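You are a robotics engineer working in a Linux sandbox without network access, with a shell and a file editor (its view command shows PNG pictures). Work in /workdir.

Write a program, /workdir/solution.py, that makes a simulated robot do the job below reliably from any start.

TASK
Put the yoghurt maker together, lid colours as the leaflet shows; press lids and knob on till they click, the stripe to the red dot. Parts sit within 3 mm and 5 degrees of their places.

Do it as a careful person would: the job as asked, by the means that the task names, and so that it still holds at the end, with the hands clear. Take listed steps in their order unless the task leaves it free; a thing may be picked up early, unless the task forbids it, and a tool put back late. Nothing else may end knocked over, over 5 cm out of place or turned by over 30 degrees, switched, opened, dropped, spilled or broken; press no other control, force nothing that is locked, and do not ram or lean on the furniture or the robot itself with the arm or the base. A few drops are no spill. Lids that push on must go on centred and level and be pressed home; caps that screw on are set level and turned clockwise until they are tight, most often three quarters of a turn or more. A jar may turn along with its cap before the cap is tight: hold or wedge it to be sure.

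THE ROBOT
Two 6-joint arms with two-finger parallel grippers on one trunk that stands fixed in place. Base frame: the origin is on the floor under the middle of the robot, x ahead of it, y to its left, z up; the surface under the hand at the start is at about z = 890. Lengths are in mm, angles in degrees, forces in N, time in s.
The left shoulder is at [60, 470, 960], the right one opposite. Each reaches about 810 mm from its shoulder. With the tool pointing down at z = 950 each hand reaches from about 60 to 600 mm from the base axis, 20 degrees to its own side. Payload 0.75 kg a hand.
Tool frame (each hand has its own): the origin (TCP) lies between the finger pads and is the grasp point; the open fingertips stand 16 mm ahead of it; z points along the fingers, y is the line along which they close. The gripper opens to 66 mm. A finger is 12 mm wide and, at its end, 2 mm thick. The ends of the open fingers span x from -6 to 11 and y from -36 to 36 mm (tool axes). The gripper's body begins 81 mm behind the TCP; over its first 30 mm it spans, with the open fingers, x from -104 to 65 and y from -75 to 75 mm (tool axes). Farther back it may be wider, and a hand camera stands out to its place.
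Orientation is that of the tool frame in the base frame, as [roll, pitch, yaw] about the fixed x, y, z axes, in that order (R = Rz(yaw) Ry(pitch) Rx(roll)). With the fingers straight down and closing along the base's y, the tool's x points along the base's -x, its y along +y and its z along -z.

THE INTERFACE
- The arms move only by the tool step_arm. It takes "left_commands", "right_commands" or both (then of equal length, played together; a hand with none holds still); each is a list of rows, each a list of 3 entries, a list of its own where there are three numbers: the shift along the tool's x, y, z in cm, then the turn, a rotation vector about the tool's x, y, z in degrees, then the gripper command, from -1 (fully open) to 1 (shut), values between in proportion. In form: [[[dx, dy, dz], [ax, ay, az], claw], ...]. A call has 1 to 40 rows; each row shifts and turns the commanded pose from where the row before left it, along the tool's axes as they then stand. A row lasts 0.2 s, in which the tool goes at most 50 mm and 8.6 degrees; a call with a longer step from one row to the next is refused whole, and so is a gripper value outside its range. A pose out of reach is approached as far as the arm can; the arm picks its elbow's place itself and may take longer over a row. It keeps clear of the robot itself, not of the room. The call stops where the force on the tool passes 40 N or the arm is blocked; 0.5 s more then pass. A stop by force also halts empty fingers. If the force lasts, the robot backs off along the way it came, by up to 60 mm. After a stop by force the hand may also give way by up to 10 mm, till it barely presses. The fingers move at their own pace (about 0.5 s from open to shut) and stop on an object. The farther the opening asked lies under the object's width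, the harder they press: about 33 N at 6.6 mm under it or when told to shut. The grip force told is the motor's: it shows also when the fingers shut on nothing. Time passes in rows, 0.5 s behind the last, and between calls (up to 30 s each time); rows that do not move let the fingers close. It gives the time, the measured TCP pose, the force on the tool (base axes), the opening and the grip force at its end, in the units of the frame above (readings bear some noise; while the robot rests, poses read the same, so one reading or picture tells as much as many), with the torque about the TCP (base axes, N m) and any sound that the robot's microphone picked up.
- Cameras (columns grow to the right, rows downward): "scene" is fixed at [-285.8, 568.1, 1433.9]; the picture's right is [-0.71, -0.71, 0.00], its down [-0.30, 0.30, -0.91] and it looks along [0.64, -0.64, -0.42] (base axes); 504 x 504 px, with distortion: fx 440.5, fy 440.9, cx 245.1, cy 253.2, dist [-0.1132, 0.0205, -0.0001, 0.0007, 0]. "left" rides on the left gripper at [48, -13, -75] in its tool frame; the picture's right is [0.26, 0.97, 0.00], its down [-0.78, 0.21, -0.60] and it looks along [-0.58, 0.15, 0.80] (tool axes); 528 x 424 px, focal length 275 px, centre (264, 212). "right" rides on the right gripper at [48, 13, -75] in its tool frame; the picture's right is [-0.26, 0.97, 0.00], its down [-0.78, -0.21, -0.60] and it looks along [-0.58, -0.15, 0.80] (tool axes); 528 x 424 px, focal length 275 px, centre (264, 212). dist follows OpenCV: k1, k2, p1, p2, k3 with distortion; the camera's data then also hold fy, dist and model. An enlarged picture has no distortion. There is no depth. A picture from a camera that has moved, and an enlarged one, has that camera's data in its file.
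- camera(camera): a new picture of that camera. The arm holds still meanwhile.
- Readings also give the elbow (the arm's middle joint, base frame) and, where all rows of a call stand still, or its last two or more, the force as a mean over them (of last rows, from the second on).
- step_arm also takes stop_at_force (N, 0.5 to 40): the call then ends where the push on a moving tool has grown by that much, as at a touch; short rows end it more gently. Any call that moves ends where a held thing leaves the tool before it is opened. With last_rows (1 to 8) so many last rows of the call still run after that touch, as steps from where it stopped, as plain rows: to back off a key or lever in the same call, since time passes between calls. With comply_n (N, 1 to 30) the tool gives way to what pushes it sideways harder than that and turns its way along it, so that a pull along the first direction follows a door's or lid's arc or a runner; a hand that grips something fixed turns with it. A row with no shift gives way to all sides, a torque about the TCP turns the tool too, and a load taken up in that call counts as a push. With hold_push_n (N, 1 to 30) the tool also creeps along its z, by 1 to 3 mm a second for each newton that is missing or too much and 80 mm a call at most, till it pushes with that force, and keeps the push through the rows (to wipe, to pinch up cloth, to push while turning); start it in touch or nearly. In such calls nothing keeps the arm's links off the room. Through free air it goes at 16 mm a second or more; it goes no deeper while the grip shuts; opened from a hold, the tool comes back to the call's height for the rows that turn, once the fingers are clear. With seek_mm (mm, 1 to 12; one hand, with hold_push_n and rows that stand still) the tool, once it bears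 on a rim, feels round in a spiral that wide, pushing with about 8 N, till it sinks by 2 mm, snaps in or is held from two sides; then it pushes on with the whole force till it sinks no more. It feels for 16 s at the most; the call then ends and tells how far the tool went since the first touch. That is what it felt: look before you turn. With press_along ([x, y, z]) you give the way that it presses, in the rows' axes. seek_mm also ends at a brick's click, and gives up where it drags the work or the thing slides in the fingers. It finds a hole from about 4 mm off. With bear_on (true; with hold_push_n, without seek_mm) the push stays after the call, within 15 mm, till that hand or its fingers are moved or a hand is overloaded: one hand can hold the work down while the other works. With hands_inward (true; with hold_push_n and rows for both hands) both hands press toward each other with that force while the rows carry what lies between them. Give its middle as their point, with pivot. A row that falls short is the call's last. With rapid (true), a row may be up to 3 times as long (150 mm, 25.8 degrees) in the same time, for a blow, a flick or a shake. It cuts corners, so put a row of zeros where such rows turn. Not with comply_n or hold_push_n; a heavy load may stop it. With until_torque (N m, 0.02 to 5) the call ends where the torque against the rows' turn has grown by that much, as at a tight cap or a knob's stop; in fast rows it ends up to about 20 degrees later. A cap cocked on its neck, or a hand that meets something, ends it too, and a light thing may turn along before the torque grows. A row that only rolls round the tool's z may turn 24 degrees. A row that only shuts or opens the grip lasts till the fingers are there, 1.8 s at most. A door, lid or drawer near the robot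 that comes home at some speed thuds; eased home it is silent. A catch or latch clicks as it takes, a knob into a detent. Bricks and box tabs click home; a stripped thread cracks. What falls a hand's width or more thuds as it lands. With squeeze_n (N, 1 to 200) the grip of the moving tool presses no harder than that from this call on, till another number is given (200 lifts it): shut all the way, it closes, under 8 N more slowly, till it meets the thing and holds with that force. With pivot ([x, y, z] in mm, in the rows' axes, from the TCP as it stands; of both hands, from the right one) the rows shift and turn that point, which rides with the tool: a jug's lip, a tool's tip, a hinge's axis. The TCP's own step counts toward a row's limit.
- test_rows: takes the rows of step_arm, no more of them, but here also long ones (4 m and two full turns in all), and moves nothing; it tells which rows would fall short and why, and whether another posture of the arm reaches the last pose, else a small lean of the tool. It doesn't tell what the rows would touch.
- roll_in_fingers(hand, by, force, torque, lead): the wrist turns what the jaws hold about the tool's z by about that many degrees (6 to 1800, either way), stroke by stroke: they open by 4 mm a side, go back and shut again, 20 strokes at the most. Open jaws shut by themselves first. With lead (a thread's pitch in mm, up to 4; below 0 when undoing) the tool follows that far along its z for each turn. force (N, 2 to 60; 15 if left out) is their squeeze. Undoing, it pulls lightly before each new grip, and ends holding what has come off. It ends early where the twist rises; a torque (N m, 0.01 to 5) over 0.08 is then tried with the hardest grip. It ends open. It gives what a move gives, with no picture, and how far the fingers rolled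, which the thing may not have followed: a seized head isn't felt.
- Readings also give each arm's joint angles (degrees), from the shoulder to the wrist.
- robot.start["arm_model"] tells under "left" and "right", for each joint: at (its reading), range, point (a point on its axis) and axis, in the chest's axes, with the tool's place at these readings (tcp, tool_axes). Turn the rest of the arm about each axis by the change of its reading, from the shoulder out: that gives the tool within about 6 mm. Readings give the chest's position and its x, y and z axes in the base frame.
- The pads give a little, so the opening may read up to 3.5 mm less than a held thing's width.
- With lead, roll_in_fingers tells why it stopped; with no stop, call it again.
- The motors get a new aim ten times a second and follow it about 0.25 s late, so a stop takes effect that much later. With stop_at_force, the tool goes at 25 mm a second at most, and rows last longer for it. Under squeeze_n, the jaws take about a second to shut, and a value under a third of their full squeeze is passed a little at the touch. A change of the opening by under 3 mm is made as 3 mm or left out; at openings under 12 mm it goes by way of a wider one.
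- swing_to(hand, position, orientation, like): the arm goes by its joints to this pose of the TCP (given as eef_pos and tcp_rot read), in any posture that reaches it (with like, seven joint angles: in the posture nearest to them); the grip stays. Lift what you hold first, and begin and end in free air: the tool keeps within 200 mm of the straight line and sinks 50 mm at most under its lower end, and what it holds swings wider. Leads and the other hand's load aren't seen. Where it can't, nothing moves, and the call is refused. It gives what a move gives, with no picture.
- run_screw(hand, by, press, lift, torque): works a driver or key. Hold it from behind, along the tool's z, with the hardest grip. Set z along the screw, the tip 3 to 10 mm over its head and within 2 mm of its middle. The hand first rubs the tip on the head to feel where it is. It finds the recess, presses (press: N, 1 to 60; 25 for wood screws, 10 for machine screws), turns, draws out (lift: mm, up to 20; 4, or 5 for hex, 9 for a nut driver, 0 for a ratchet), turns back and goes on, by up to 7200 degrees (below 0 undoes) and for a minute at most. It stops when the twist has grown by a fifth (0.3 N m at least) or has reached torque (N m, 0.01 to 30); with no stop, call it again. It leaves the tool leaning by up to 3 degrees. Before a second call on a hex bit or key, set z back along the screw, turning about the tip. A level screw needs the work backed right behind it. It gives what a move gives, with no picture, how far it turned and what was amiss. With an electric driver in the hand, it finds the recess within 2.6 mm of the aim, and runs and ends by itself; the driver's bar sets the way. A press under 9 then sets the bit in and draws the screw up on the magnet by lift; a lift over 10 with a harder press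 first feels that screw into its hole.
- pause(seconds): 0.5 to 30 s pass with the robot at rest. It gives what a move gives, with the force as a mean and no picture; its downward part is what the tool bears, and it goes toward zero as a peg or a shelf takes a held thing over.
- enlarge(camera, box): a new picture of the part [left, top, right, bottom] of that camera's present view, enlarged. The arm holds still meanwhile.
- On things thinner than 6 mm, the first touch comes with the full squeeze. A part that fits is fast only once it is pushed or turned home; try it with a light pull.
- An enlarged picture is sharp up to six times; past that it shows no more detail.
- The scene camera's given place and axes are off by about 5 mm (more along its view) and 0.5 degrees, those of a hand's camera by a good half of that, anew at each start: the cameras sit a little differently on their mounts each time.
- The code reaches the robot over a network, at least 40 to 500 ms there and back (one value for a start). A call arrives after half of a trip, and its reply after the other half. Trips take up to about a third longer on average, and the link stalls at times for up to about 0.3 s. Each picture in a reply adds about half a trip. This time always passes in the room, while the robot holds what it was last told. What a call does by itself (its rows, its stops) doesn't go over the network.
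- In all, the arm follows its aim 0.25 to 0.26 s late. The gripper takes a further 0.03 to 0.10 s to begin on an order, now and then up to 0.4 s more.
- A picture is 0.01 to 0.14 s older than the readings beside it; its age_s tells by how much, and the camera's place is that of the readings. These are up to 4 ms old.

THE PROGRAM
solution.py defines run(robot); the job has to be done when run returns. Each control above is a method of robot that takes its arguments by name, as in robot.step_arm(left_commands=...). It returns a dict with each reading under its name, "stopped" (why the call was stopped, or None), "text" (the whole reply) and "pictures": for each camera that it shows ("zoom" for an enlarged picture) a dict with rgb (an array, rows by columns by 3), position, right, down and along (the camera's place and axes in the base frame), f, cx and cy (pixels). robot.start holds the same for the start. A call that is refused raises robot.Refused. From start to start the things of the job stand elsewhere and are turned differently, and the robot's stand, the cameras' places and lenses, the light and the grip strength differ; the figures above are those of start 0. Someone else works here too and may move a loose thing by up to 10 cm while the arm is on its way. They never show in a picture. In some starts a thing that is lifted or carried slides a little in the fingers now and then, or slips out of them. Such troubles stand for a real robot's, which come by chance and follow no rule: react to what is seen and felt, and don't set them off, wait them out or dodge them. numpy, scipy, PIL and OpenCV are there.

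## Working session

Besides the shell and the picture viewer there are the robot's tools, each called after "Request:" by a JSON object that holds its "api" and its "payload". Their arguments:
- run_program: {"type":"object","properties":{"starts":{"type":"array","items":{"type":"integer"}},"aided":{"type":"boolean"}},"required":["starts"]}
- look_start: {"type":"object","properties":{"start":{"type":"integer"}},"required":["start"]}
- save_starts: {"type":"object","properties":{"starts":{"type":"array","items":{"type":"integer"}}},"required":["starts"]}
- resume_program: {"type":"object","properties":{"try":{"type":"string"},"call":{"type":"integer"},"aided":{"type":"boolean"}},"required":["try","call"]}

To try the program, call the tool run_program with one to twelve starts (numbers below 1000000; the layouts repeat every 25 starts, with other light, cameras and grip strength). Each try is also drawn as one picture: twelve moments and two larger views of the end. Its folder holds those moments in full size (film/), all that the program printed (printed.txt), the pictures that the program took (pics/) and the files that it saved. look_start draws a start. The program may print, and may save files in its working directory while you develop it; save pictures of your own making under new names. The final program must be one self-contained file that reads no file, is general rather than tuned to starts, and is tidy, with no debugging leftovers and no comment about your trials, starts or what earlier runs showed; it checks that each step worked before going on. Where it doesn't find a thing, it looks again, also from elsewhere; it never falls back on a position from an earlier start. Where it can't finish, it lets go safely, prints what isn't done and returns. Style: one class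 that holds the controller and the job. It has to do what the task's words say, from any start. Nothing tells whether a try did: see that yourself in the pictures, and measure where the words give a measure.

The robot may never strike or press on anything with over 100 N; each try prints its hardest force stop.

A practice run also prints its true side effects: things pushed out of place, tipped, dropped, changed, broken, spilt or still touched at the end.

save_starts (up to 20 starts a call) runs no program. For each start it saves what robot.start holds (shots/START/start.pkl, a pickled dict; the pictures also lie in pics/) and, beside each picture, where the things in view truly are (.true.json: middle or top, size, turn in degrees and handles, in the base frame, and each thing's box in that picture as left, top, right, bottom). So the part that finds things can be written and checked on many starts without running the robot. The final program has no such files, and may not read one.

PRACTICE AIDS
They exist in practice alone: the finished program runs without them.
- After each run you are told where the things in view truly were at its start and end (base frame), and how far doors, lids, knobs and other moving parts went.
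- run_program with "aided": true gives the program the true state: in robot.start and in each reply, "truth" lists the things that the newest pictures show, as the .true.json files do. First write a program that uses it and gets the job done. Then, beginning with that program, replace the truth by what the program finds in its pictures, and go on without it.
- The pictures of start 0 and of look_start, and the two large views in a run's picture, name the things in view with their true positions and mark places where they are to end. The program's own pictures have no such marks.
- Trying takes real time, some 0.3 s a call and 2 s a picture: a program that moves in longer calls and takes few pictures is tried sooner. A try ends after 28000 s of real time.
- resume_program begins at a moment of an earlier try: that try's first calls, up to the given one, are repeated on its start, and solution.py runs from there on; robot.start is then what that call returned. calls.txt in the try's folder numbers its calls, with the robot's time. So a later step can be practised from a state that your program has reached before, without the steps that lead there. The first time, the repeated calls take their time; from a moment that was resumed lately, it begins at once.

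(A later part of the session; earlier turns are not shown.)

```bash
cd /workdir; for r in 0 2 3 4; do echo start $r; sed -n '/== the knob/,/== the cover/p' runs/019_start$r/log.txt | grep -vE 'survey|hover| lower|grip|base|fits' | cut -c1-170; done; echo;  sed -n '/== drawing/,/== finding/p' runs/019_start3/log.txt | cut -c1-220
```

```text
start 0
[49 97] == the knob
[64 124]  measure knob True [ 461.6  -361.04  918.46] d [-0.4  -1.04  0.46] (0.79/1.00 [-1.4 -2.   0.5]) 
[69 139]  measure knob True [ 463.24 -360.48  920.  ] d [1.65 0.56 1.53] (0.72/1.00 [1.6 3.6 1.5]) 
[71 141]  measure knob True [ 463.3  -360.32  920.23] d [0.05 0.17 0.24] (0.72/1.00 [ 4.1 -0.8  0.2]) 
[79 157]  load [3.23 0.31 2.54] d [-0.27  0.31 -0.65] at [ 359.03  -86.53 1041.82] (0.72/0.71 [0.2 0.3 0.7]) (0.72/0.71 [0.2 0.3 0.7]) (0.72/0.71 [0.3 0.3 0.7]) 
[87 170]  load [3.08 0.32 3.16] d [-0.15  0.    0.62] at [340.85 -60.34 964.08] (0.76/0.72 [ 0.2  0.  -0.6]) (0.76/0.72 [ 0.2  0.  -0.6]) (0.76/0.72 [ 0.2  0.  -0.6]) 
[88 172] OFFSET [4. 0. 0.] [4.19 0.96 0.52]
[89 174]   press moved [-0.03  0.05 -2.42] F [-3.1, -3.5, 19.3] False
[90 176]   TEXT step_arm ['stops so far: 1, the hardest at 40 N', 'stopped in row 5 (right hand): the force on the tool passed its limit at 40 N (the readings are from af
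[90 176] !! SETBACK RuntimeError: the right arm stopped: stopped in row 5 (right hand): the force on the tool passed its limit at 40 N (the readings are from after the st
[91 178]   TEXT step_arm ['stops so far: 1, the hardest at 40 N']
[92 185]   TEXT step_arm ['stops so far: 1, the hardest at 40 N']
[93 187]   TEXT step_arm ['stops so far: 1, the hardest at 40 N']
[94 187]  measure knob False [ 253. -230.  918.] d [0. 0. 0.] (0.20/0.48 [3.3 1.  1. ]) (0.20/0.68 [-3.1  1.1  2.4]) (0.49/0.19 [-1.8  0.2  0.5]) 
[94 187] end cpu 8.250173134999999 None
start 2
[47 96] == the knob
[62 124]  measure knob True [ 469.18 -274.69  919.45] d [0.18 0.31 1.45] (0.72/1.00 [ 0.2 -2.7  1.4]) 
[66 133]  measure knob True [ 469.61 -274.44  923.18] d [0.44 0.25 3.73] (0.68/1.00 [ 0.4 -2.7  3.7]) 
[68 135]  measure knob True [ 470.15 -274.49  922.75] d [ 0.54 -0.05 -0.42] (0.68/1.00 [ 0.5 -4.  -0.4]) 
[77 154]  load [1.99 0.4  6.82] d [-1.04  0.4   1.88] at [ 329.64  -69.52 1039.95] (0.75/0.37 [ 1.   0.5 -1.9]) (0.75/0.37 [ 1.   0.5 -1.9]) (0.75/0.37 [ 1.   0.5 -1.9]) 
[82 161]  load [1.59 0.4  7.18] d [-0.4  -0.    0.36] at [307.74 -44.95 967.25] (0.72/0.37 [ 0.4  0.  -0.4]) (0.72/0.37 [ 0.4  0.1 -0.4]) (0.34/0.56 [ 3.  -5.6  1. ]) 
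[83 164] OFFSET [-4.  0.  0.] [-2.94 -0.21 -0.47]
[84 166]   press moved [-0.13  0.   -0.2 ] F [2.6, 4.8, 25.5] False
[85 168]   press moved [-1.55 -0.34 -1.41] F [0.8, 3.7, 28.8] False
[86 169]   press moved [-1.8  -0.34 -1.61] F [-5.0, -5.6, 2.0] False
[86 169] AFTER [-4.84 -0.64 -2.06]
[90 175]  load [-1.13 -0.47  6.16] d [-2.72 -0.87 -1.02] at [ 332.99  -73.02 1040.9 ] (0.69/0.32 [ 2.8 -0.6  1. ]) (0.69/0.32 [ 2.8 -0.6  1.1]) (0.42/0.50 [ 0.5 -5.8  3.4
[99 189]  load [-1.22 -0.26  4.71] d [-0.09  0.21 -1.45] at [307.77 -44.52 967.82] (0.73/0.31 [0.  0.2 1.5]) (0.73/0.31 [0.  0.2 1.5]) (0.31/0.52 [ 1.6 -5.6 -1.4]) 
[100 192] OFFSET [-3.  0.  0.] [-2.88  0.34  0.6 ]
[101 194]   press moved [-0.23  0.1  -0.2 ] F [-3.3, -5.6, 20.5] False
[102 196]   press moved [-5.15 -0.03 -5.43] F [-8.8, -10.5, 21.4] False
[103 197]   press moved [-4.8  -0.18 -5.23] F [-8.8, -11.9, -2.4] False
[103 197] AFTER [-7.84 -0.04 -4.61]
[107 203]  load [-3.95 -1.13  3.54] d [-2.73 -0.87 -1.17] at [ 335.84  -71.24 1043.16] (0.68/0.24 [ 2.8 -0.6  1.1]) (0.68/0.24 [ 2.8 -0.6  1.1]) (0.68/0.24 [ 2.8 -0.6  1.
[112 211]  load [-4.39 -0.36  3.64] d [-0.43  0.77  0.11] at [309.25 -44.03 966.97] (0.75/0.25 [ 0.4  0.8 -0.1]) (0.75/0.25 [ 0.3  0.8 -0.1]) (0.75/0.25 [ 0.3  0.8 -0.1])
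[116 216]  load [-4.51 -0.25  3.78] d [-0.13  0.11  0.14] at [309.53 -44.66 968.94] (0.74/0.25 [ 0.1  0.1 -0.1]) (0.74/0.25 [ 0.1  0.1 -0.1]) (0.74/0.25 [ 0.1  0.1 -0.1])
[117 218] OFFSET [-2.  0.  0.] [-1.29  0.87 -1.43]
[118 221]   press moved [ 0.11  0.18 -2.41] F [-1.8, -5.0, 14.7] False
[119 222]   press moved [ 0.21  0.07 -2.51] F [2.7, 4.8, 27.4] False
[120 224]   press moved [-0.02 -0.16 -2.51] F [-5.6, -6.1, -2.1] False
[120 224] AFTER [-1.33  0.66 -3.94]
[124 230]  load [-4.17 -0.95  3.66] d [ 0.34 -0.7  -0.12] at [ 337.83  -71.78 1042.89] (0.69/0.24 [-0.3 -0.7  0.1]) (0.69/0.24 [-0.3 -0.7  0.1]) (0.70/0.24 [-0.3 -0.7  0.
[129 237]  load [-4.45 -0.33  3.6 ] d [-0.28  0.62 -0.07] at [310.46 -44.12 966.41] (0.77/0.25 [0.2 0.7 0.1]) (0.77/0.25 [0.2 0.6 0.1]) (0.77/0.25 [0.2 0.6 0.1]) 
[132 241]  load [-4.35 -0.4   3.55] d [ 0.11 -0.07 -0.05] at [310.26 -44.61 965.69] (0.77/0.25 [-0.1 -0.1  0. ]) (0.77/0.25 [-0.1 -0.1  0. ]) (0.77/0.25 [-0.1 -0.1  0. ])
[133 243] OFFSET [-1.  0.  0.] [-1.76  0.7  -2.73]
[134 245]   press moved [ 0.33  0.3  -0.8 ] F [-0.6, 1.0, 22.9] False
[135 247]   press moved [ 0.3   0.33 -0.9 ] F [-3.4, -7.0, 25.1] False
[136 248]   press moved [ 0.1   0.18 -0.81] F [-6.5, -10.4, -1.7] False
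[136 248] AFTER [-1.65  0.86 -3.54]
[140 255]  load [-4.35 -0.66  3.8 ] d [-0.01 -0.27  0.25] at [ 339.67  -69.64 1042.39] (0.74/0.24 [ 0.  -0.3 -0.2]) (0.74/0.24 [ 0.  -0.3 -0.2]) (0.74/0.24 [ 0.  -0.3 -0.
[149 268]  load [-4.36 -0.35  3.64] d [-0.    0.31 -0.15] at [311.1  -44.35 966.16] (0.77/0.25 [-0.   0.3  0.2]) (0.77/0.25 [-0.   0.3  0.2]) (0.77/0.25 [-0.   0.3  0.2])
[150 271] OFFSET [-0.  0.  0.] [ 0.35  1.22 -0.91]
[151 273]   press moved [-0.77 -0.21 -3.12] F [-4.2, -8.9, 15.2] False
[152 275]   press moved [-0.6  -0.19 -3.22] F [4.2, 6.8, 30.4] False
[153 276]   press moved [-0.7  -0.22 -3.23] F [-8.2, -15.5, -4.4] False
[153 276] AFTER [-0.42  0.91 -4.15]
[154 278]  release foot [311.69 -42.82 958.8 ]
[158 284]  measure knob False [311.06 -44.17 982.75] d [0. 0. 0.] (0.31/1.00 [ 2.1 -0.2 -2.5]) 
[158 284]  spot None -70.33266913401816
[160 291]  measure knob True [313.9  -43.91 982.4 ] d [ 2.84  0.26 -0.35] (0.50/0.56 [-2.2  0.3 -0.4]) 
[160 291]  spot [-140.07   -0.13] -32.31749199846837
[161 296] == the cover
start 3
[58 108] == the knob
[73 135]  measure knob True [ 459.81 -295.44  918.73] d [ 0.81 -0.44  0.73] (0.76/1.00 [-0.2 -0.4  0.7]) 
[77 147]  measure knob True [ 460.05 -295.61  920.77] d [ 0.24 -0.17  2.04] (0.69/1.00 [ 2.2 -2.2  2. ]) 
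[79 149]  measure knob True [ 460.91 -295.69  920.84] d [ 0.86 -0.08  0.07] (0.71/1.00 [ 2.9 -2.1  0.1]) 
[88 166]  load [2.55 0.24 3.1 ] d [-0.84  0.24 -0.31] at [ 333.5   -63.87 1043.92] (0.73/0.71 [0.8 0.3 0.3]) (0.73/0.71 [0.8 0.3 0.3]) (0.73/0.71 [0.8 0.3 0.3]) 
[97 179]  load [2.65 0.33 2.51] d [ 0.09  0.09 -0.59] at [310.78 -38.36 964.47] (0.73/0.69 [-0.1  0.1  0.6]) (0.73/0.69 [-0.1  0.1  0.6]) (0.73/0.69 [-0.1  0.1  0.6]) 
[98 182] OFFSET [0. 4. 0.] [-0.6   3.87  0.91]
[99 184]   press moved [ 0.2  0.  -0.1] F [3.5, 6.3, 29.3] False
[100 186]   press moved [-0.12  0.01 -0.48] F [2.7, 4.9, 33.7] False
[101 187]   press moved [-0.63  0.37 -0.49] F [-3.1, -4.1, 5.4] False
[101 187] AFTER [-1.25  4.21  0.43]
[105 192]  load [1.85 0.08 3.83] d [-0.79 -0.26  1.32] at [ 332.58  -62.11 1041.58] (0.74/0.69 [ 0.8 -0.2 -1.3]) (0.73/0.69 [ 0.8 -0.2 -1.3]) (0.74/0.69 [ 0.8 -0.2 -1.3])
[111 201]  load [1.48 0.07 4.06] d [-0.37 -0.01  0.23] at [311.74 -39.16 967.09] (0.73/0.68 [ 0.4  0.  -0.2]) (0.73/0.68 [ 0.4  0.  -0.2]) (0.73/0.68 [ 0.4  0.  -0.2]) 
[112 204] OFFSET [0. 3. 0.] [ 0.4   1.72 -0.76]
[113 206]   press moved [ 1.64 -0.   -1.42] F [-4.9, -9.2, 16.2] False
[114 208]   TEXT step_arm ['heard: snap']
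[114 208]   press moved [ 2.5 -1.2 -8.2] F [0.5, -3.8, 21.5] True
[115 209]   press moved [ 2.19 -1.23 -8.11] F [-2.1, -6.1, -5.2] True
[115 209] AFTER [ 2.55  0.36 -8.86]
[115 209]  release foot [314.22 -41.6  920.19]
[119 214]  measure knob True [312.72 -41.8  945.3 ] d [-1.54 -0.64  1.11] (0.79/1.00 [ 0.5 -0.6  1.1]) 
[119 214]  spot [-140.53    0.15] -0.29789651676987283
[123 224]  measure knob True [311.92 -42.13 944.5 ] d [-0.8  -0.33 -0.79] (0.82/0.91 [-0.8  0.7 -0.8]) 
[123 224]  spot [-141.89    0.18] 1.6971392517346198
[125 232] == the cover
start 4
[49 88] == the knob
[64 112]  measure knob True [ 457.22 -318.6   921.44] d [0.22 0.4  3.44] (0.78/1.00 [ 0.2 -2.6  3.4]) 
[69 128]  measure knob True [ 458.29 -318.83  922.47] d [ 1.07 -0.23  1.03] (0.77/1.00 [1.1 1.8 1. ]) 
[71 130]  measure knob True [ 458.29 -318.96  922.09] d [ 0.   -0.13 -0.38] (0.79/1.00 [ 1.   2.9 -0.4]) 
[80 148]  load [2.58 0.33 4.72] d [-0.24  0.33  0.66] at [ 333.21  -53.02 1042.36] (0.82/0.72 [ 0.2  0.3 -0.6]) (0.82/0.72 [ 0.3  0.3 -0.7]) (0.82/0.72 [ 0.3  0.3 -0.7]) 
[87 158]  load [2.35 0.38 5.02] d [-0.23  0.05  0.29] at [312.31 -29.07 964.98] (0.80/0.71 [ 0.2  0.  -0.3]) (0.80/0.71 [ 0.2  0.  -0.3]) (0.80/0.71 [ 0.2  0.  -0.3]) 
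[88 160] OFFSET [-4.  0.  0.] [-3.45  1.39 -1.03]
[89 162]   press moved [ 0.1   0.07 -0.1 ] F [1.8, 2.5, 25.0] False
[90 164]   TEXT step_arm ['stops so far: 1, the hardest at 40 N', 'stopped in row 5 (right hand): the force on the tool passed its limit at 40 N (the readings are from af
[90 164] !! SETBACK RuntimeError: the right arm stopped: stopped in row 5 (right hand): the force on the tool passed its limit at 40 N (the readings are from after the st
[91 166]   TEXT step_arm ['stops so far: 1, the hardest at 40 N']
[92 172]   TEXT step_arm ['stops so far: 1, the hardest at 40 N']
[93 175]   TEXT step_arm ['stops so far: 1, the hardest at 40 N']
[94 175]  measure knob False [ 253. -227.  918.] d [0. 0. 0.] (0.12/0.60 [2.  2.4 0.8]) (0.15/0.60 [-0.9 -0.5  0.5]) (0.35/0.59 [-0.8  3.4  1.1]) 
[94 175] end cpu 8.210027112 None

[11 22] == drawing the base near
[14 26]  measure base True [533.22  -9.04 936.38] d [0.61 0.32 0.38] (0.54/1.00 [-0.4  0.3  0.4]) TRUE aker base [510.0, -11.0] yaw -92.0 tilt 0 z [890.0, 936.0]
[16 29]  measure base False [533.22  -9.04 936.38] d [0. 0. 0.] (0.43/1.00 [ 0.5  0.7 -1. ]) TRUE aker base [510.0, -11.0] yaw -92.0 tilt 0 z [890.0, 936.0]
[16 29] !! SETBACK RuntimeError: the part is not where it was seen
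[19 33]  measure base True [533.09  -9.23 936.45] d [0.48 0.12 0.45] (0.53/1.00 [-0.5  0.1  0.5]) TRUE aker base [510.0, -11.0] yaw -92.0 tilt 0 z [890.0, 936.0]
[21 36]  measure base False [533.09  -9.23 936.45] d [0. 0. 0.] (0.44/1.00 [0.5 0.2 0.3]) TRUE aker base [510.0, -11.0] yaw -92.0 tilt 0 z [890.0, 936.0]
[21 36] !! SETBACK RuntimeError: the part is not where it was seen
[24 40]  measure base True [532.89  -9.38 936.55] d [ 0.28 -0.03  0.55] (0.52/1.00 [ 0.3 -0.   0.6]) TRUE aker base [510.0, -11.0] yaw -92.0 tilt 0 z [890.0, 936.0]
[26 42]  measure base True [533.4   -9.29 936.89] d [0.51 0.09 0.34] (0.47/1.00 [-0.5  0.1  0.3]) TRUE aker base [510.0, -11.0] yaw -92.0 tilt 0 z [890.0, 936.0]
[27 44]  hover [533.4   -9.29 932.39] calls 1 miss [0.1  0.73] h 22.2 tilt 34 
[28 47]  lower calls 1 above 0.7 miss [0.04 0.52] F [-10.9, -8.9, 1.4]
[29 48]  grip 56.6 moved [ 0.48 -0.22 -0.04]
[30 51]   #NEWPLACE yoghurt maker base [490.0, -37.0, 913.0] -90.0 0
[32 55]   #NEWPLACE yoghurt maker base [430.0, -35.0, 913.0] -86.0 0
[37 62]  base (array([453.12, -30.66, 935.66]), 4.7, array([ 0.  , -0.02])) (0.88/1.00 [ 1.   3.5 -1.4]) (0.58/0.82 [-0.   1.1 -0.3]) ('TRUE', array([459.93, -33.91]), 4.0)
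[37 62]  calib [-0.99 -0.23 -0.25  3.75  1.37 -1.01] [453.22 -30.57 936.  ] lens [-0.93 -3.43  1.29]
[39 64]  base (array([453.  , -30.21, 935.93]), 4.8, array([ 0.13, -0.03])) (0.55/0.80 [-0.2  0.4 -0.1]) ('TRUE', array([459.93, -33.91]), 4.0)
[39 64]  calib [-1.   -0.23 -0.28  3.78  1.42 -1.08] [453.08 -30.46 936.  ] lens [-0.93 -3.43  1.29]
[39 64] == finding the base
```

```bash
cd /workdir && wc -l src/*.py dev/*.py && cat src/a_head.py
```

```text
  241 src/a_head.py
  234 src/b_find.py
  723 src/c_job.py
   90 dev/dbg.py
   14 dev/e1.py
   10 dev/e2.py
   26 dev/e3.py
   29 dev/e4.py
   29 dev/e5.py
   19 dev/e6.py
   47 dev/e7.py
   35 dev/e8.py
  104 dev/kin.py
   29 dev/x.py
   12 dev/x_kc.py
   33 dev/x_kt.py
 1675 total
"""Puts a yoghurt maker together with two soft-jointed arms and their hand cameras.

Lengths are in mm, angles in degrees, forces in N. Each arm works in the robot's base frame as
that arm measures it, after it has calibrated itself on the maker's ring of wells.
"""
import itertools
from types import SimpleNamespace as Record

import cv2
import numpy as np
from scipy.optimize import least_squares
from scipy.spatial.transform import Rotation

UP = np.array([0.0, 0.0, 1.0])
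TABLE = 890.0
TRAY = TABLE + 4
CLEAR = TABLE + 124                 # nothing on the table stands this high

# The arms.
JOINTS = [0, 1, 3, 4, 5, 6]         # the readings that belong to real joints
SHOULDER = np.eye(6)[1]
STIFFNESS = np.array([2.5, 4.3, 5.5, 5.0, 5.0, 5.0])      # N m for a degree
PAD = np.array([2.6, 0.0, 12.0])    # where the fingers hold a thing, in the tool frame
TIP = np.array([-2.4, 0.0, 15.5])   # the edge of the shut fingers that presses
OPEN = 66.0
# The corners of a finger; y counts outward from its pad.
FINGER = np.array([[7.7, 0.8, 15.5], [-2.4, 0.4, 15.5], [19.8, 23.4, -40], [-30.3, 9, -50],
                   [25, 4, -46], [25, 34, -46], [25, 36, -62], [-25, 36, -62], [-25, 7, -62]])

# The maker's base. Its x axis points from the panel to the back.
BASE_RADIUS = 114.0
WELL_TOP, FLOOR, PANEL = TABLE + 46, TABLE + 36, TABLE + 31
WELLS = np.array([[0.0, 0.0]] + [[72 * np.cos(a), 72 * np.sin(a)] for a in np.radians(range(30, 360, 60))])
DOT, SHAFT = np.array([-119.1, 0.0]), np.array([-142.0, 0.0])

# The kinds of parts. A part is found by its rim (radii and bright sides) and measured by its edges
# (radius, depth under the top, bright side). hold is how far under the top the pads go, width what
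# the gripper then reads, opening how far it opens to take the part.
WELL = Record(rim=((26.0, 1), (28.8, -1)), edges=((26.0, 1.6, 1), (28.8, 0.0, -1)),
              hold=4.5, width=55.5, opening=OPEN)
JAR = Record(rim=((20.6, 1), (23.2, -1)), edges=((19.9, 0.0, 1),),
             radius=25, height=68, hold=17, width=48.8, opening=62)
LID = Record(rim=((25.9, 0),), edges=((25.9, 0.5, 0),),
             radius=26, height=13, hold=5.5, width=50.1, opening=OPEN)
KNOB = Record(rim=((17.2, 1),), edges=((16.45, 12.5, 1), (16.6, 24.8, 1)),
              radius=17, height=24, hold=8, width=10.8, opening=26)
COVER = Record(rim=((16.1, -1),), edges=((15.55, 0.5, -1),),
               radius=17, height=109, hold=11, width=32.3, opening=56)
JAR_TOP = FLOOR + JAR.height
LID_TOP = JAR_TOP + 4

# The lids that are not black: hue and least saturation.
COLOURS = {'red': (0, 0.4), 'orange': (25, 0.3), 'yellow': (52, 0.2), 'green': (135, 0.15),
           'blue': (218, 0.36), 'purple': (272, 0.3)}


def unit(v):
    return v / (np.linalg.norm(v, axis=-1, keepdims=True) + 1e-12)


def turn(rotvec):
    """The matrix of a rotation vector in degrees."""
    return cv2.Rodrigues(np.radians(np.asarray(rotvec, float)))[0]


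def turn_of(matrix):
    """The rotation vector, in degrees, of a matrix."""
    return np.degrees(Rotation.from_matrix(matrix).as_rotvec())


def nearest_rotation(matrix):
    u, _, v = np.linalg.svd(matrix)
    return u @ v


def heading(degrees):
    return np.array([np.cos(np.radians(degrees)), np.sin(np.radians(degrees)), 0.0])


def bearing(v):
    return float(np.degrees(np.arctan2(v[1], v[0])))


def wrap(degrees):
    return (degrees + 180.0) % 360.0 - 180.0


def at(xy, z):
    return np.array([xy[0], xy[1], z], float)


def apart(a, b):
    """The distance of two places as seen from above."""
    return float(np.hypot(a[0] - b[0], a[1] - b[1]))


def circle(centre, radius, z, n=60, bright=0):
    """A level circle as an outline.

    An outline's rows hold a point, the tangent there, and the brighter side: 1 for the right of
    the tangent (a circle's outside), -1 for the left, 0 where it is not known.
    """
    a = np.linspace(0, 2 * np.pi, n, endpoint=False)
    return np.c_[centre[0] + radius * np.cos(a), centre[1] + radius * np.sin(a), np.full(n, z),
                 -np.sin(a), np.cos(a), np.zeros(n), np.full(n, bright)]


def segment(a, b, n=12, bright=0):
    """A straight edge as an outline."""
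    a, b = np.asarray(a, float), np.asarray(b, float)
    points = a + np.linspace(0.08, 0.92, n)[:, None] * (b - a)
    return np.c_[points, np.tile(unit(b - a), (n, 1)), np.full(n, bright)]


def placed(outline, rotation, shift, pivot=0.0):
    """The outline turned about the pivot, then shifted."""
    points = (outline[:, :3] - pivot) @ rotation.T + pivot + shift
    return np.c_[points, outline[:, 3:6] @ rotation.T, outline[:, 6]]


def facing(outline, place):
    """For the points of a circle: the slope at which its outer wall is seen from the place."""
    to_place = place - outline[:, :3]
    return (to_place[:, 0] * outline[:, 4] - to_place[:, 1] * outline[:, 3]) / to_place[:, 2]


def sample(image, pixels):
    """The image's values at fractional pixels; zero outside it."""
    flat = pixels.reshape(-1, 2).astype(np.float32)
    grid = np.vstack([flat, np.zeros((-len(flat) % 256, 2), np.float32)]).reshape(-1, 256, 2)
    values = cv2.remap(image, grid, None, cv2.INTER_LINEAR).reshape((-1,) + image.shape[2:])
    return values[:len(flat)].reshape(pixels.shape[:-1] + image.shape[2:])


def project(view, points):
    v = (np.asarray(points, float) - view.place) @ view.axes
    return view.centre + view.f * v[..., :2] / np.maximum(v[..., 2:], 1.0)


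def ray(view, pixels):
    d = (np.asarray(pixels, float) - view.centre) / view.f
    return np.concatenate([d, np.ones(d.shape[:-1] + (1,))], -1) @ view.axes.T


def on_level(view, pixels, z):
    """Where the pixels' rays meet the level z."""
    d = ray(view, pixels)
    return view.place + d * (z - view.place[2]) / np.minimum(d[..., 2:], -1e-3)


def gradients(rgb, blur=0.8):
    """Gradients of the logarithm of each colour, which exposure and cast do not change."""
    light = cv2.GaussianBlur(np.log(rgb.astype(np.float32) + 12), (0, 0), blur)
    return [cv2.Sobel(light, cv2.CV_32F, *d, ksize=1) / 2 for d in ((1, 0), (0, 1))]


def edge_strength(view, pixels, normals, bright):
    """How clearly, from 0 to 1, edges with these normals and bright sides run through the pixels."""
    gx, gy = sample(view.gradients[0], pixels), sample(view.gradients[1], pixels)
    nx, ny = normals[..., :1], normals[..., 1:]
    across, along = gx * nx + gy * ny, gx * ny - gy * nx
    either = np.sqrt((across ** 2).mean(-1)) - np.sqrt((along ** 2).mean(-1))
    one_way = bright * across.mean(-1) - np.abs(along.mean(-1))
    excess = np.maximum(np.where(bright == 0, either, one_way), 0)
    return excess / (excess + 0.03)


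def outline_pixels(view, outline):
    pixels = project(view, outline[:, :3])
    tangent = unit(project(view, outline[:, :3] + 0.1 * outline[:, 3:6]) - pixels)
    return pixels, np.c_[-tangent[:, 1], tangent[:, 0]]


def fit_outline(view, outline, pivot, spread, reach=6.0, mask=None):
    """Moves an outline rigidly onto the picture's edges.

    spread holds the expected size of the shift (3 values) and of the turn about the pivot (3
    values); reach is how many pixels away the edges may lie. The result tells the motion, how
    clear the edges are there (score), and which share of the outline is in sight (seen).
    """
    mask = view.clear if mask is None else mask
    stiffness = 1 / np.maximum(np.asarray(spread, float), 1e-4) ** 2
    bright = outline[:, 6]
    motion = np.zeros(6)
    for width in np.geomspace(max(reach, 0.7), 0.7, 18):
        moved = placed(outline, turn(motion[3:]), motion[:3], pivot)
        pixels, normals = outline_pixels(view, moved)
        v = (moved[:, :3] - view.place) @ view.axes
        slope = np.c_[normals, -(normals * v[:, :2]).sum(1) / v[:, 2]] * (view.f / v[:, 2:]) @ view.axes.T
        jacobian = np.c_[slope, np.radians(np.cross(moved[:, :3] - pivot - motion[:3], slope))]
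        steps = np.linspace(-2.5, 2.5, 21) * width
        probes = pixels[:, None] + steps[:, None] * normals[:, None]
        weights = (edge_strength(view, probes, normals[:, None], bright[:, None]) * sample(mask, probes)) ** 3
        weights *= np.exp(-0.5 * (steps / width) ** 2)
        total = weights.sum(1)
        miss = (weights * steps).sum(1) / (total + 1e-9)
        trust = total / (total + 0.5) / (2 * width) ** 2
        normal = jacobian.T @ (jacobian * trust[:, None]) + np.diag(stiffness)
        motion += np.linalg.solve(normal, 1.5 * jacobian.T @ (trust * miss) - stiffness * motion)
    pixels, normals = outline_pixels(view, placed(outline, turn(motion[3:]), motion[:3], pivot))
    seen = sample(mask, pixels)
    score = (edge_strength(view, pixels, normals, bright) * seen).sum() / (seen.sum() + 1e-6)
    return Record(shift=motion[:3], turn=turn(motion[3:]), pivot=np.asarray(pivot, float),
                  score=float(score), seen=float(seen.mean()), information=normal - np.diag(stiffness))


def carried(fit, points):
    """Where a fit has carried these points."""
    return (np.asarray(points, float) - fit.pivot) @ fit.turn.T + fit.pivot + fit.shift


def level_grid(corner, size, step=1.0):
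    x, y = (corner[i] + step * np.arange(int(size[i] / step)) for i in (0, 1))
    return np.stack(np.meshgrid(x, y, indexing='ij'), -1)


def ring_votes(view, grid, z, edges):
    """For each place of a 1 mm grid: the evidence of a level ring there, and the share in sight.

    edges lists the radius and the bright side of each of the ring's edges.
    """
    pixels = project(view, np.dstack([grid, np.full(grid.shape[:2], z)]))
    seen = cv2.erode(sample(view.clear, pixels), np.ones((3, 3)))
    along_y, along_x = gradients(sample(cv2.GaussianBlur(view.rgb, (0, 0), 0.6), pixels), 0.6)
    cos2, sin2 = (along_x ** 2 - along_y ** 2).mean(-1), (2 * along_x * along_y).mean(-1)
    scale = seen / (np.hypot(cos2, sin2) + 0.012 ** 2)
    cos1, sin1 = along_x.mean(-1) * np.sqrt(scale), along_y.mean(-1) * np.sqrt(scale)
    n = int(max(r for r, _ in edges)) + 3
    dx, dy = np.mgrid[-n:n + 1, -n:n + 1].astype(np.float32)
    distance = np.hypot(dx, dy) + 1e-6
    dx, dy = dx / distance, dy / distance
    rings = [np.exp(-0.5 * (distance - r) ** 2) for r, _ in edges]
    whole = sum(rings)
    signed = sum(ring * bright for ring, (_, bright) in zip(rings, edges))
    unsigned = sum(ring * (bright == 0) for ring, (_, bright) in zip(rings, edges))

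    def summed(field, kernel):
        return cv2.filter2D(field, -1, kernel / whole.sum(), borderType=cv2.BORDER_CONSTANT)

    votes = summed(cos2 * scale, unsigned * (dx ** 2 - dy ** 2)) + summed(sin2 * scale, unsigned * 2 * dx * dy)
    return votes + summed(cos1, signed * dx) + summed(sin1, signed * dy), summed(seen, whole)
```

```bash
cd /workdir && cat src/b_find.py
```

```text
def peaks(field, least, spacing):
    """The places of a field's local maxima, highest first."""
    field = field.astype(np.float32)
    highest = cv2.dilate(field, np.ones((2 * spacing + 1,) * 2))
    return sorted(map(tuple, np.argwhere((field == highest) & (field > least))), key=lambda i: -field[i])


def top_votes(views, grid, z, kind):
    """For each place of the grid: the evidence in all views of a part whose top lies at z."""
    z -= kind.edges[0][1]
    total, weight = 0.0, 0.25
    for view in views:
        votes, seen = ring_votes(view, grid, z, kind.rim)
        if kind.rim[0][1]:
            votes = votes + 0.5 * ring_votes(view, grid, z, [(radius, 0) for radius, _ in kind.rim])[0]
        steep = np.clip(1.4 - np.linalg.norm(grid - view.place[:2], axis=2) / (view.place[2] - z), 0, 1)
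        total = total + steep * cv2.GaussianBlur(cv2.dilate(votes, np.ones((3, 3))), (0, 0), 1.2)
        weight = weight + steep * seen
    return total / weight


def masked(view, hulls, margin):
    """A mask of the picture without its border and without the hulls of these sets of points."""
    hidden = np.zeros(view.rgb.shape[:2], np.uint8)
    for points in hulls:
        cv2.fillConvexPoly(hidden, cv2.convexHull(project(view, points).astype(np.int32)), 1)
    hidden = cv2.dilate(hidden, np.ones((2 * margin + 1,) * 2))
    hidden[:2] = hidden[-2:] = hidden[:, :2] = hidden[:, -2:] = 1
    return (1 - hidden).astype(np.float32)


def finger_corners(width):
    return [FINGER * [1, side, 1] + [0, side * width / 2, 0] for side in (-1, 1)]


def finger_outline(width):
    return np.vstack([segment(*edge) for a, b, a2, b2, *_ in finger_corners(width)
                      for edge in ((a, b, 14), (a, a + 0.45 * (a2 - a), 20), (b, b + 0.6 * (b2 - b), 20))])


def rectangle(x0, x1, half_width):
    """A level rectangle that is bright inside, as an outline."""
    corners = [(x0, -half_width, 0), (x1, -half_width, 0), (x1, half_width, 0), (x0, half_width, 0)]
    return np.vstack([segment(a, b, int(apart(a, b)), -1) for a, b in zip(corners, corners[1:] + corners[:1])])


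def part_outline(kind, top):
    return np.vstack([circle(top, radius, top[2] - depth, 48, bright) for radius, depth, bright in kind.edges])


def knob_outline(top, yaw, place):
    """The stripe and the disc's contour of a knob as seen from the place."""
    upper, lower = np.split(part_outline(KNOB, top), 2)
    disc = np.vstack([upper[facing(upper, place) < 0], lower[facing(lower, place) >= 0]])
    sight = place - disc[:, :3]
    over_bar = (disc[:, :3] + sight * (top[2] - disc[:, 2:3]) / sight[:, 2:] - top) @ turn([0, 0, yaw])
    disc = disc[(np.abs(over_bar[:, :2]) > [17, 7]).any(1)]
    return np.vstack([disc, placed(rectangle(1.9, 14.45, 1.25), turn([0, 0, yaw]), top)])


def on_base(base, xy, z):
    """A place that is given in the base's own axes."""
    return at(base.centre[:2] + turn([0, 0, base.yaw])[:2, :2] @ xy, z)


def unhidden(outline, place, tops):
    """The part of an outline that the jars with these tops leave in sight from the place."""
    points = outline[:, :3]
    for top in tops:
        reach = (place - points)[:, :2] * ((top[2] - points[:, 2:]) / (place[2] - points[:, 2:]))
        along = np.clip(((top[:2] - points[:, :2]) * reach).sum(1) / ((reach ** 2).sum(1) + 1e-9), 0, 1)
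        outline = outline[np.linalg.norm(points[:, :2] + along[:, None] * reach - top[:2], axis=1) > 28]
        points = outline[:, :3]
    return outline


def base_outline(base, contents, place):
    """The edges of the base and its lids as seen from the place; contents names each well's top part."""
    wells = np.array([on_base(base, xy, WELL_TOP) for xy in WELLS])
    pieces = [circle(base.centre, 102.3, WELL_TOP - 2.2, 120, 1), circle(on_base(base, DOT, 0), 4, PANEL, 20, 1)]
    ledge = circle(base.centre, 113.7, FLOOR - 1, 120, -1)
    pieces.append(ledge[np.linalg.norm(ledge[:, :2] - on_base(base, SHAFT, 0)[:2], axis=1) > 62])
    corners = [on_base(base, xy, PANEL - 3) for xy in ((-110, 48.6), (-173.2, 48.6), (-173.2, -48.6), (-110, -48.6))]
    pieces += [segment(a, b, 14, -1) for a, b in zip(corners, corners[1:])]
    foot = circle(base.centre, 102.3, FLOOR + 0.6, 120, -1)
    between = np.linalg.norm(foot[:, None, :2] - wells[:, :2], axis=2).min(1) > 38
    pieces.append(foot[between & (facing(foot, place) < -0.15)])
    for well in wells[[kind is WELL for kind in contents]]:
        pieces.append(part_outline(WELL, well))
        for radius, _, bright in WELL.edges:
            foot = circle(well, radius, FLOOR + 0.6, 40, -bright)
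            pieces.append(foot[facing(foot, place) * bright < -0.15])
    jars = [at(well, LID_TOP) for well, kind in zip(wells, contents) if kind is not WELL]
    lids = [part_outline(LID, at(well, LID_TOP - 1)) for well, kind in zip(wells, contents) if kind is LID]
    return np.vstack([unhidden(np.vstack(pieces), place, jars)] + lids)


def top_in_base(kind):
    return WELL_TOP if kind is WELL else JAR_TOP if kind is JAR else LID_TOP


def search_base(view, contents, yaw):
    """The likeliest place of the base in a picture, turned by up to 30 degrees from the yaw."""
    half, border = 190, 80
    middle = on_level(view, view.centre, WELL_TOP)
    grid = level_grid(middle[:2] - half - border, (2 * (half + border),) * 2)
    votes = {}
    for kind in contents:
        if id(kind) not in votes:
            field, _ = ring_votes(view, grid, top_in_base(kind), [(radius, 0) for radius, _ in kind.rim])
            votes[id(kind)] = cv2.GaussianBlur(cv2.dilate(field, np.ones((3, 3))), (0, 0), 1.0)
    best, found = -np.inf, None
    for angle, scale in itertools.product(yaw + np.arange(-30, 30, 2), (0.95, 1.0, 1.05)):
        corners = border + np.round(scale * WELLS @ turn([0, 0, angle])[:2, :2].T).astype(int)
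        total = sum(votes[id(kind)][x:x + 2 * half, y:y + 2 * half] for kind, (x, y) in zip(contents, corners))
        x, y = np.unravel_index(total.argmax(), total.shape)
        if total[x, y] > best:
            best, found = total[x, y], Record(centre=at(grid[border + x, border + y], WELL_TOP), yaw=float(angle))
    return found


def redness_of_dot(view, base):
    """How much redder than its surroundings the place of the base's dot is."""
    def redness(radius):
        pixels = project(view, circle(on_base(base, DOT, 0), radius, PANEL, 12)[:, :3])
        rgb = sample(view.rgb, pixels).astype(float)
        return np.log((rgb[:, 0] + 12) / (rgb[:, 1] + 12)) * sample(view.clear, pixels)
    return np.median(redness(1.5)) - np.percentile(redness(8), 80)


def stripe_bearing(view, top):
    """Which way the white stripe points on a knob with this top."""
    grid = level_grid((-20, -20), (40, 40), 0.5)
    light = sample(view.rgb, project(view, top + np.dstack([grid, np.zeros(grid.shape[:2])]))).mean(-1)
    ridge = cv2.GaussianBlur(light, (0, 0), 1.6) - cv2.GaussianBlur(light, (0, 0), 5.5)
    ridge[np.linalg.norm(grid, axis=2) > 12] = 0
    return bearing((np.maximum(ridge - 0.6 * ridge.max(), 0)[..., None] * grid).sum((0, 1)))


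def hue_and_saturation(rgb):
    hsv = cv2.cvtColor(rgb.astype(np.float32).reshape(-1, 1, 3), cv2.COLOR_RGB2HSV)
    return hsv[..., 0].reshape(rgb.shape[:-1]), hsv[..., 1].reshape(rgb.shape[:-1])


def nearest_colour(hue):
    """The index in COLOURS of the colour that each hue is nearest to."""
    return np.abs(wrap(hue[..., None] - np.array([h for h, _ in COLOURS.values()]))).argmin(-1)


def lid_colour(views, top):
    points = np.vstack([circle(top, radius, top[2], 12)[:, :3] for radius in (6, 12, 18)])
    samples = []
    for view in views:
        pixels = project(view, points)
        if apart(view.place, top) < 1.2 * (view.place[2] - top[2]):
            samples.extend(sample(view.rgb, pixels)[sample(view.clear, pixels) > 0.9] + 1.0)
    if not samples:
        return None
    hue, saturation = hue_and_saturation(np.median(samples / np.sum(samples, 1, keepdims=True), 0)[None])
    name = list(COLOURS)[nearest_colour(hue)[0]]
    return name if saturation[0] > COLOURS[name][1] else 'black'


def read_plan(rgb):
    """The lids' colours in the order of WELLS, from the leaflet's drawing from above, or None."""
    smooth = cv2.GaussianBlur(rgb.astype(np.float32), (0, 0), 1.2)
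    ink = smooth / (cv2.blur(cv2.dilate(smooth, np.ones((81, 81))), (25, 25)) + 1)
    hue, saturation = hue_and_saturation(ink)
    vivid = ((saturation > 0.3) & (np.ptp(ink, axis=-1) > 0.17)).astype(np.uint8)
    nearest, spots = nearest_colour(hue), []
    for colour in range(len(COLOURS)):
        _, _, stats, centres = cv2.connectedComponentsWithStats(vivid * (nearest == colour), connectivity=4)
        area, box = stats[:, 4], stats[:, 2] * stats[:, 3]
        spots.append(centres[(area >= 25) & (area < 2000) & (area > 0.55 * box)])
    if not all(len(s) for s in spots):
        return None
    corners = np.c_[WELLS[1:], np.ones(6)]
    largest, plan = 0, None
    for first in spots[0]:
        ring = np.array([s[np.linalg.norm(s - first, axis=1).argmin()] for s in spots])
        anticlockwise = np.argsort(np.arctan2(*(ring - ring.mean(0)).T))
        readings = []
        for colours in (np.roll(anticlockwise, step) for step in range(6)):
            mapping = np.linalg.lstsq(corners, ring[colours], rcond=None)[0]
            size = np.sqrt(abs(np.linalg.det(mapping[:2])))
            centre, knob = sample(ink.max(-1), np.array([[0, 0, 1], [*SHAFT, 1]]) @ mapping)
            if np.abs(corners @ mapping - ring[colours]).max() < 8 * size and centre < 0.6:
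                readings.append((knob, size, colours))
        # Of the six ways to turn the drawing, one has the dark knob where the others have paper.
        readings.sort(key=lambda reading: reading[0])
        if len(readings) == 6 and readings[0][0] < 0.6 < 0.85 * readings[1][0] and readings[0][1] > largest:
            _, largest, colours = readings[0]
            plan = ('black',) + tuple(list(COLOURS)[c] for c in colours)
    return plan


def kinematics(model, joints):
    """The tool's place and axes at these joint angles, and its Jacobian (per radian)."""
    rotation, shift, axes, points = np.eye(3), np.zeros(3), [], []
    for axis, point, change in zip(model.axes, model.points, joints - model.joints):
        axes.append(rotation @ axis)
        points.append(rotation @ point + shift)
        step = turn(axis * change)
        shift = shift + rotation @ (point - step @ point)
        rotation = rotation @ step
    place, axes = rotation @ model.place + shift, np.array(axes)
    return place, rotation @ model.tool, np.vstack([np.cross(axes, place - np.array(points)).T, axes.T])


def joints_for(model, place, axes, joints):
    """The joint angles, near these, that come nearest to a pose, and by how far they miss it."""
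    joints, weights = np.array(joints, float), np.array([1, 1, 1, 200, 200, 200.0])
    for _ in range(60):
        reached, turned, jacobian = kinematics(model, joints)
        miss = np.r_[place - reached, np.radians(turn_of(axes @ turned.T))] * weights
        jacobian = jacobian * weights[:, None]
        step = np.degrees(np.linalg.solve(jacobian.T @ jacobian + 4 * np.eye(6), jacobian.T @ miss))
        joints += step * min(1, 15 / (np.abs(step).max() + 1e-9))
        if np.abs(step).max() < 1e-4:
            break
    return joints, np.linalg.norm(miss)


def tilted(degrees):
    """The upward direction in the frame of a tool that leans outward with its camera on top."""
    return np.array([np.sin(np.radians(degrees)), 0, -np.cos(np.radians(degrees))])


def attitude(azimuth, up):
    """Tool axes in which up points upward and x, seen from above, points to the azimuth."""
    ahead = unit(np.array([1.0, 0, 0]) - up[0] * up)
    return turn([0, 0, azimuth]) @ np.array([ahead, np.cross(up, ahead), up])
```

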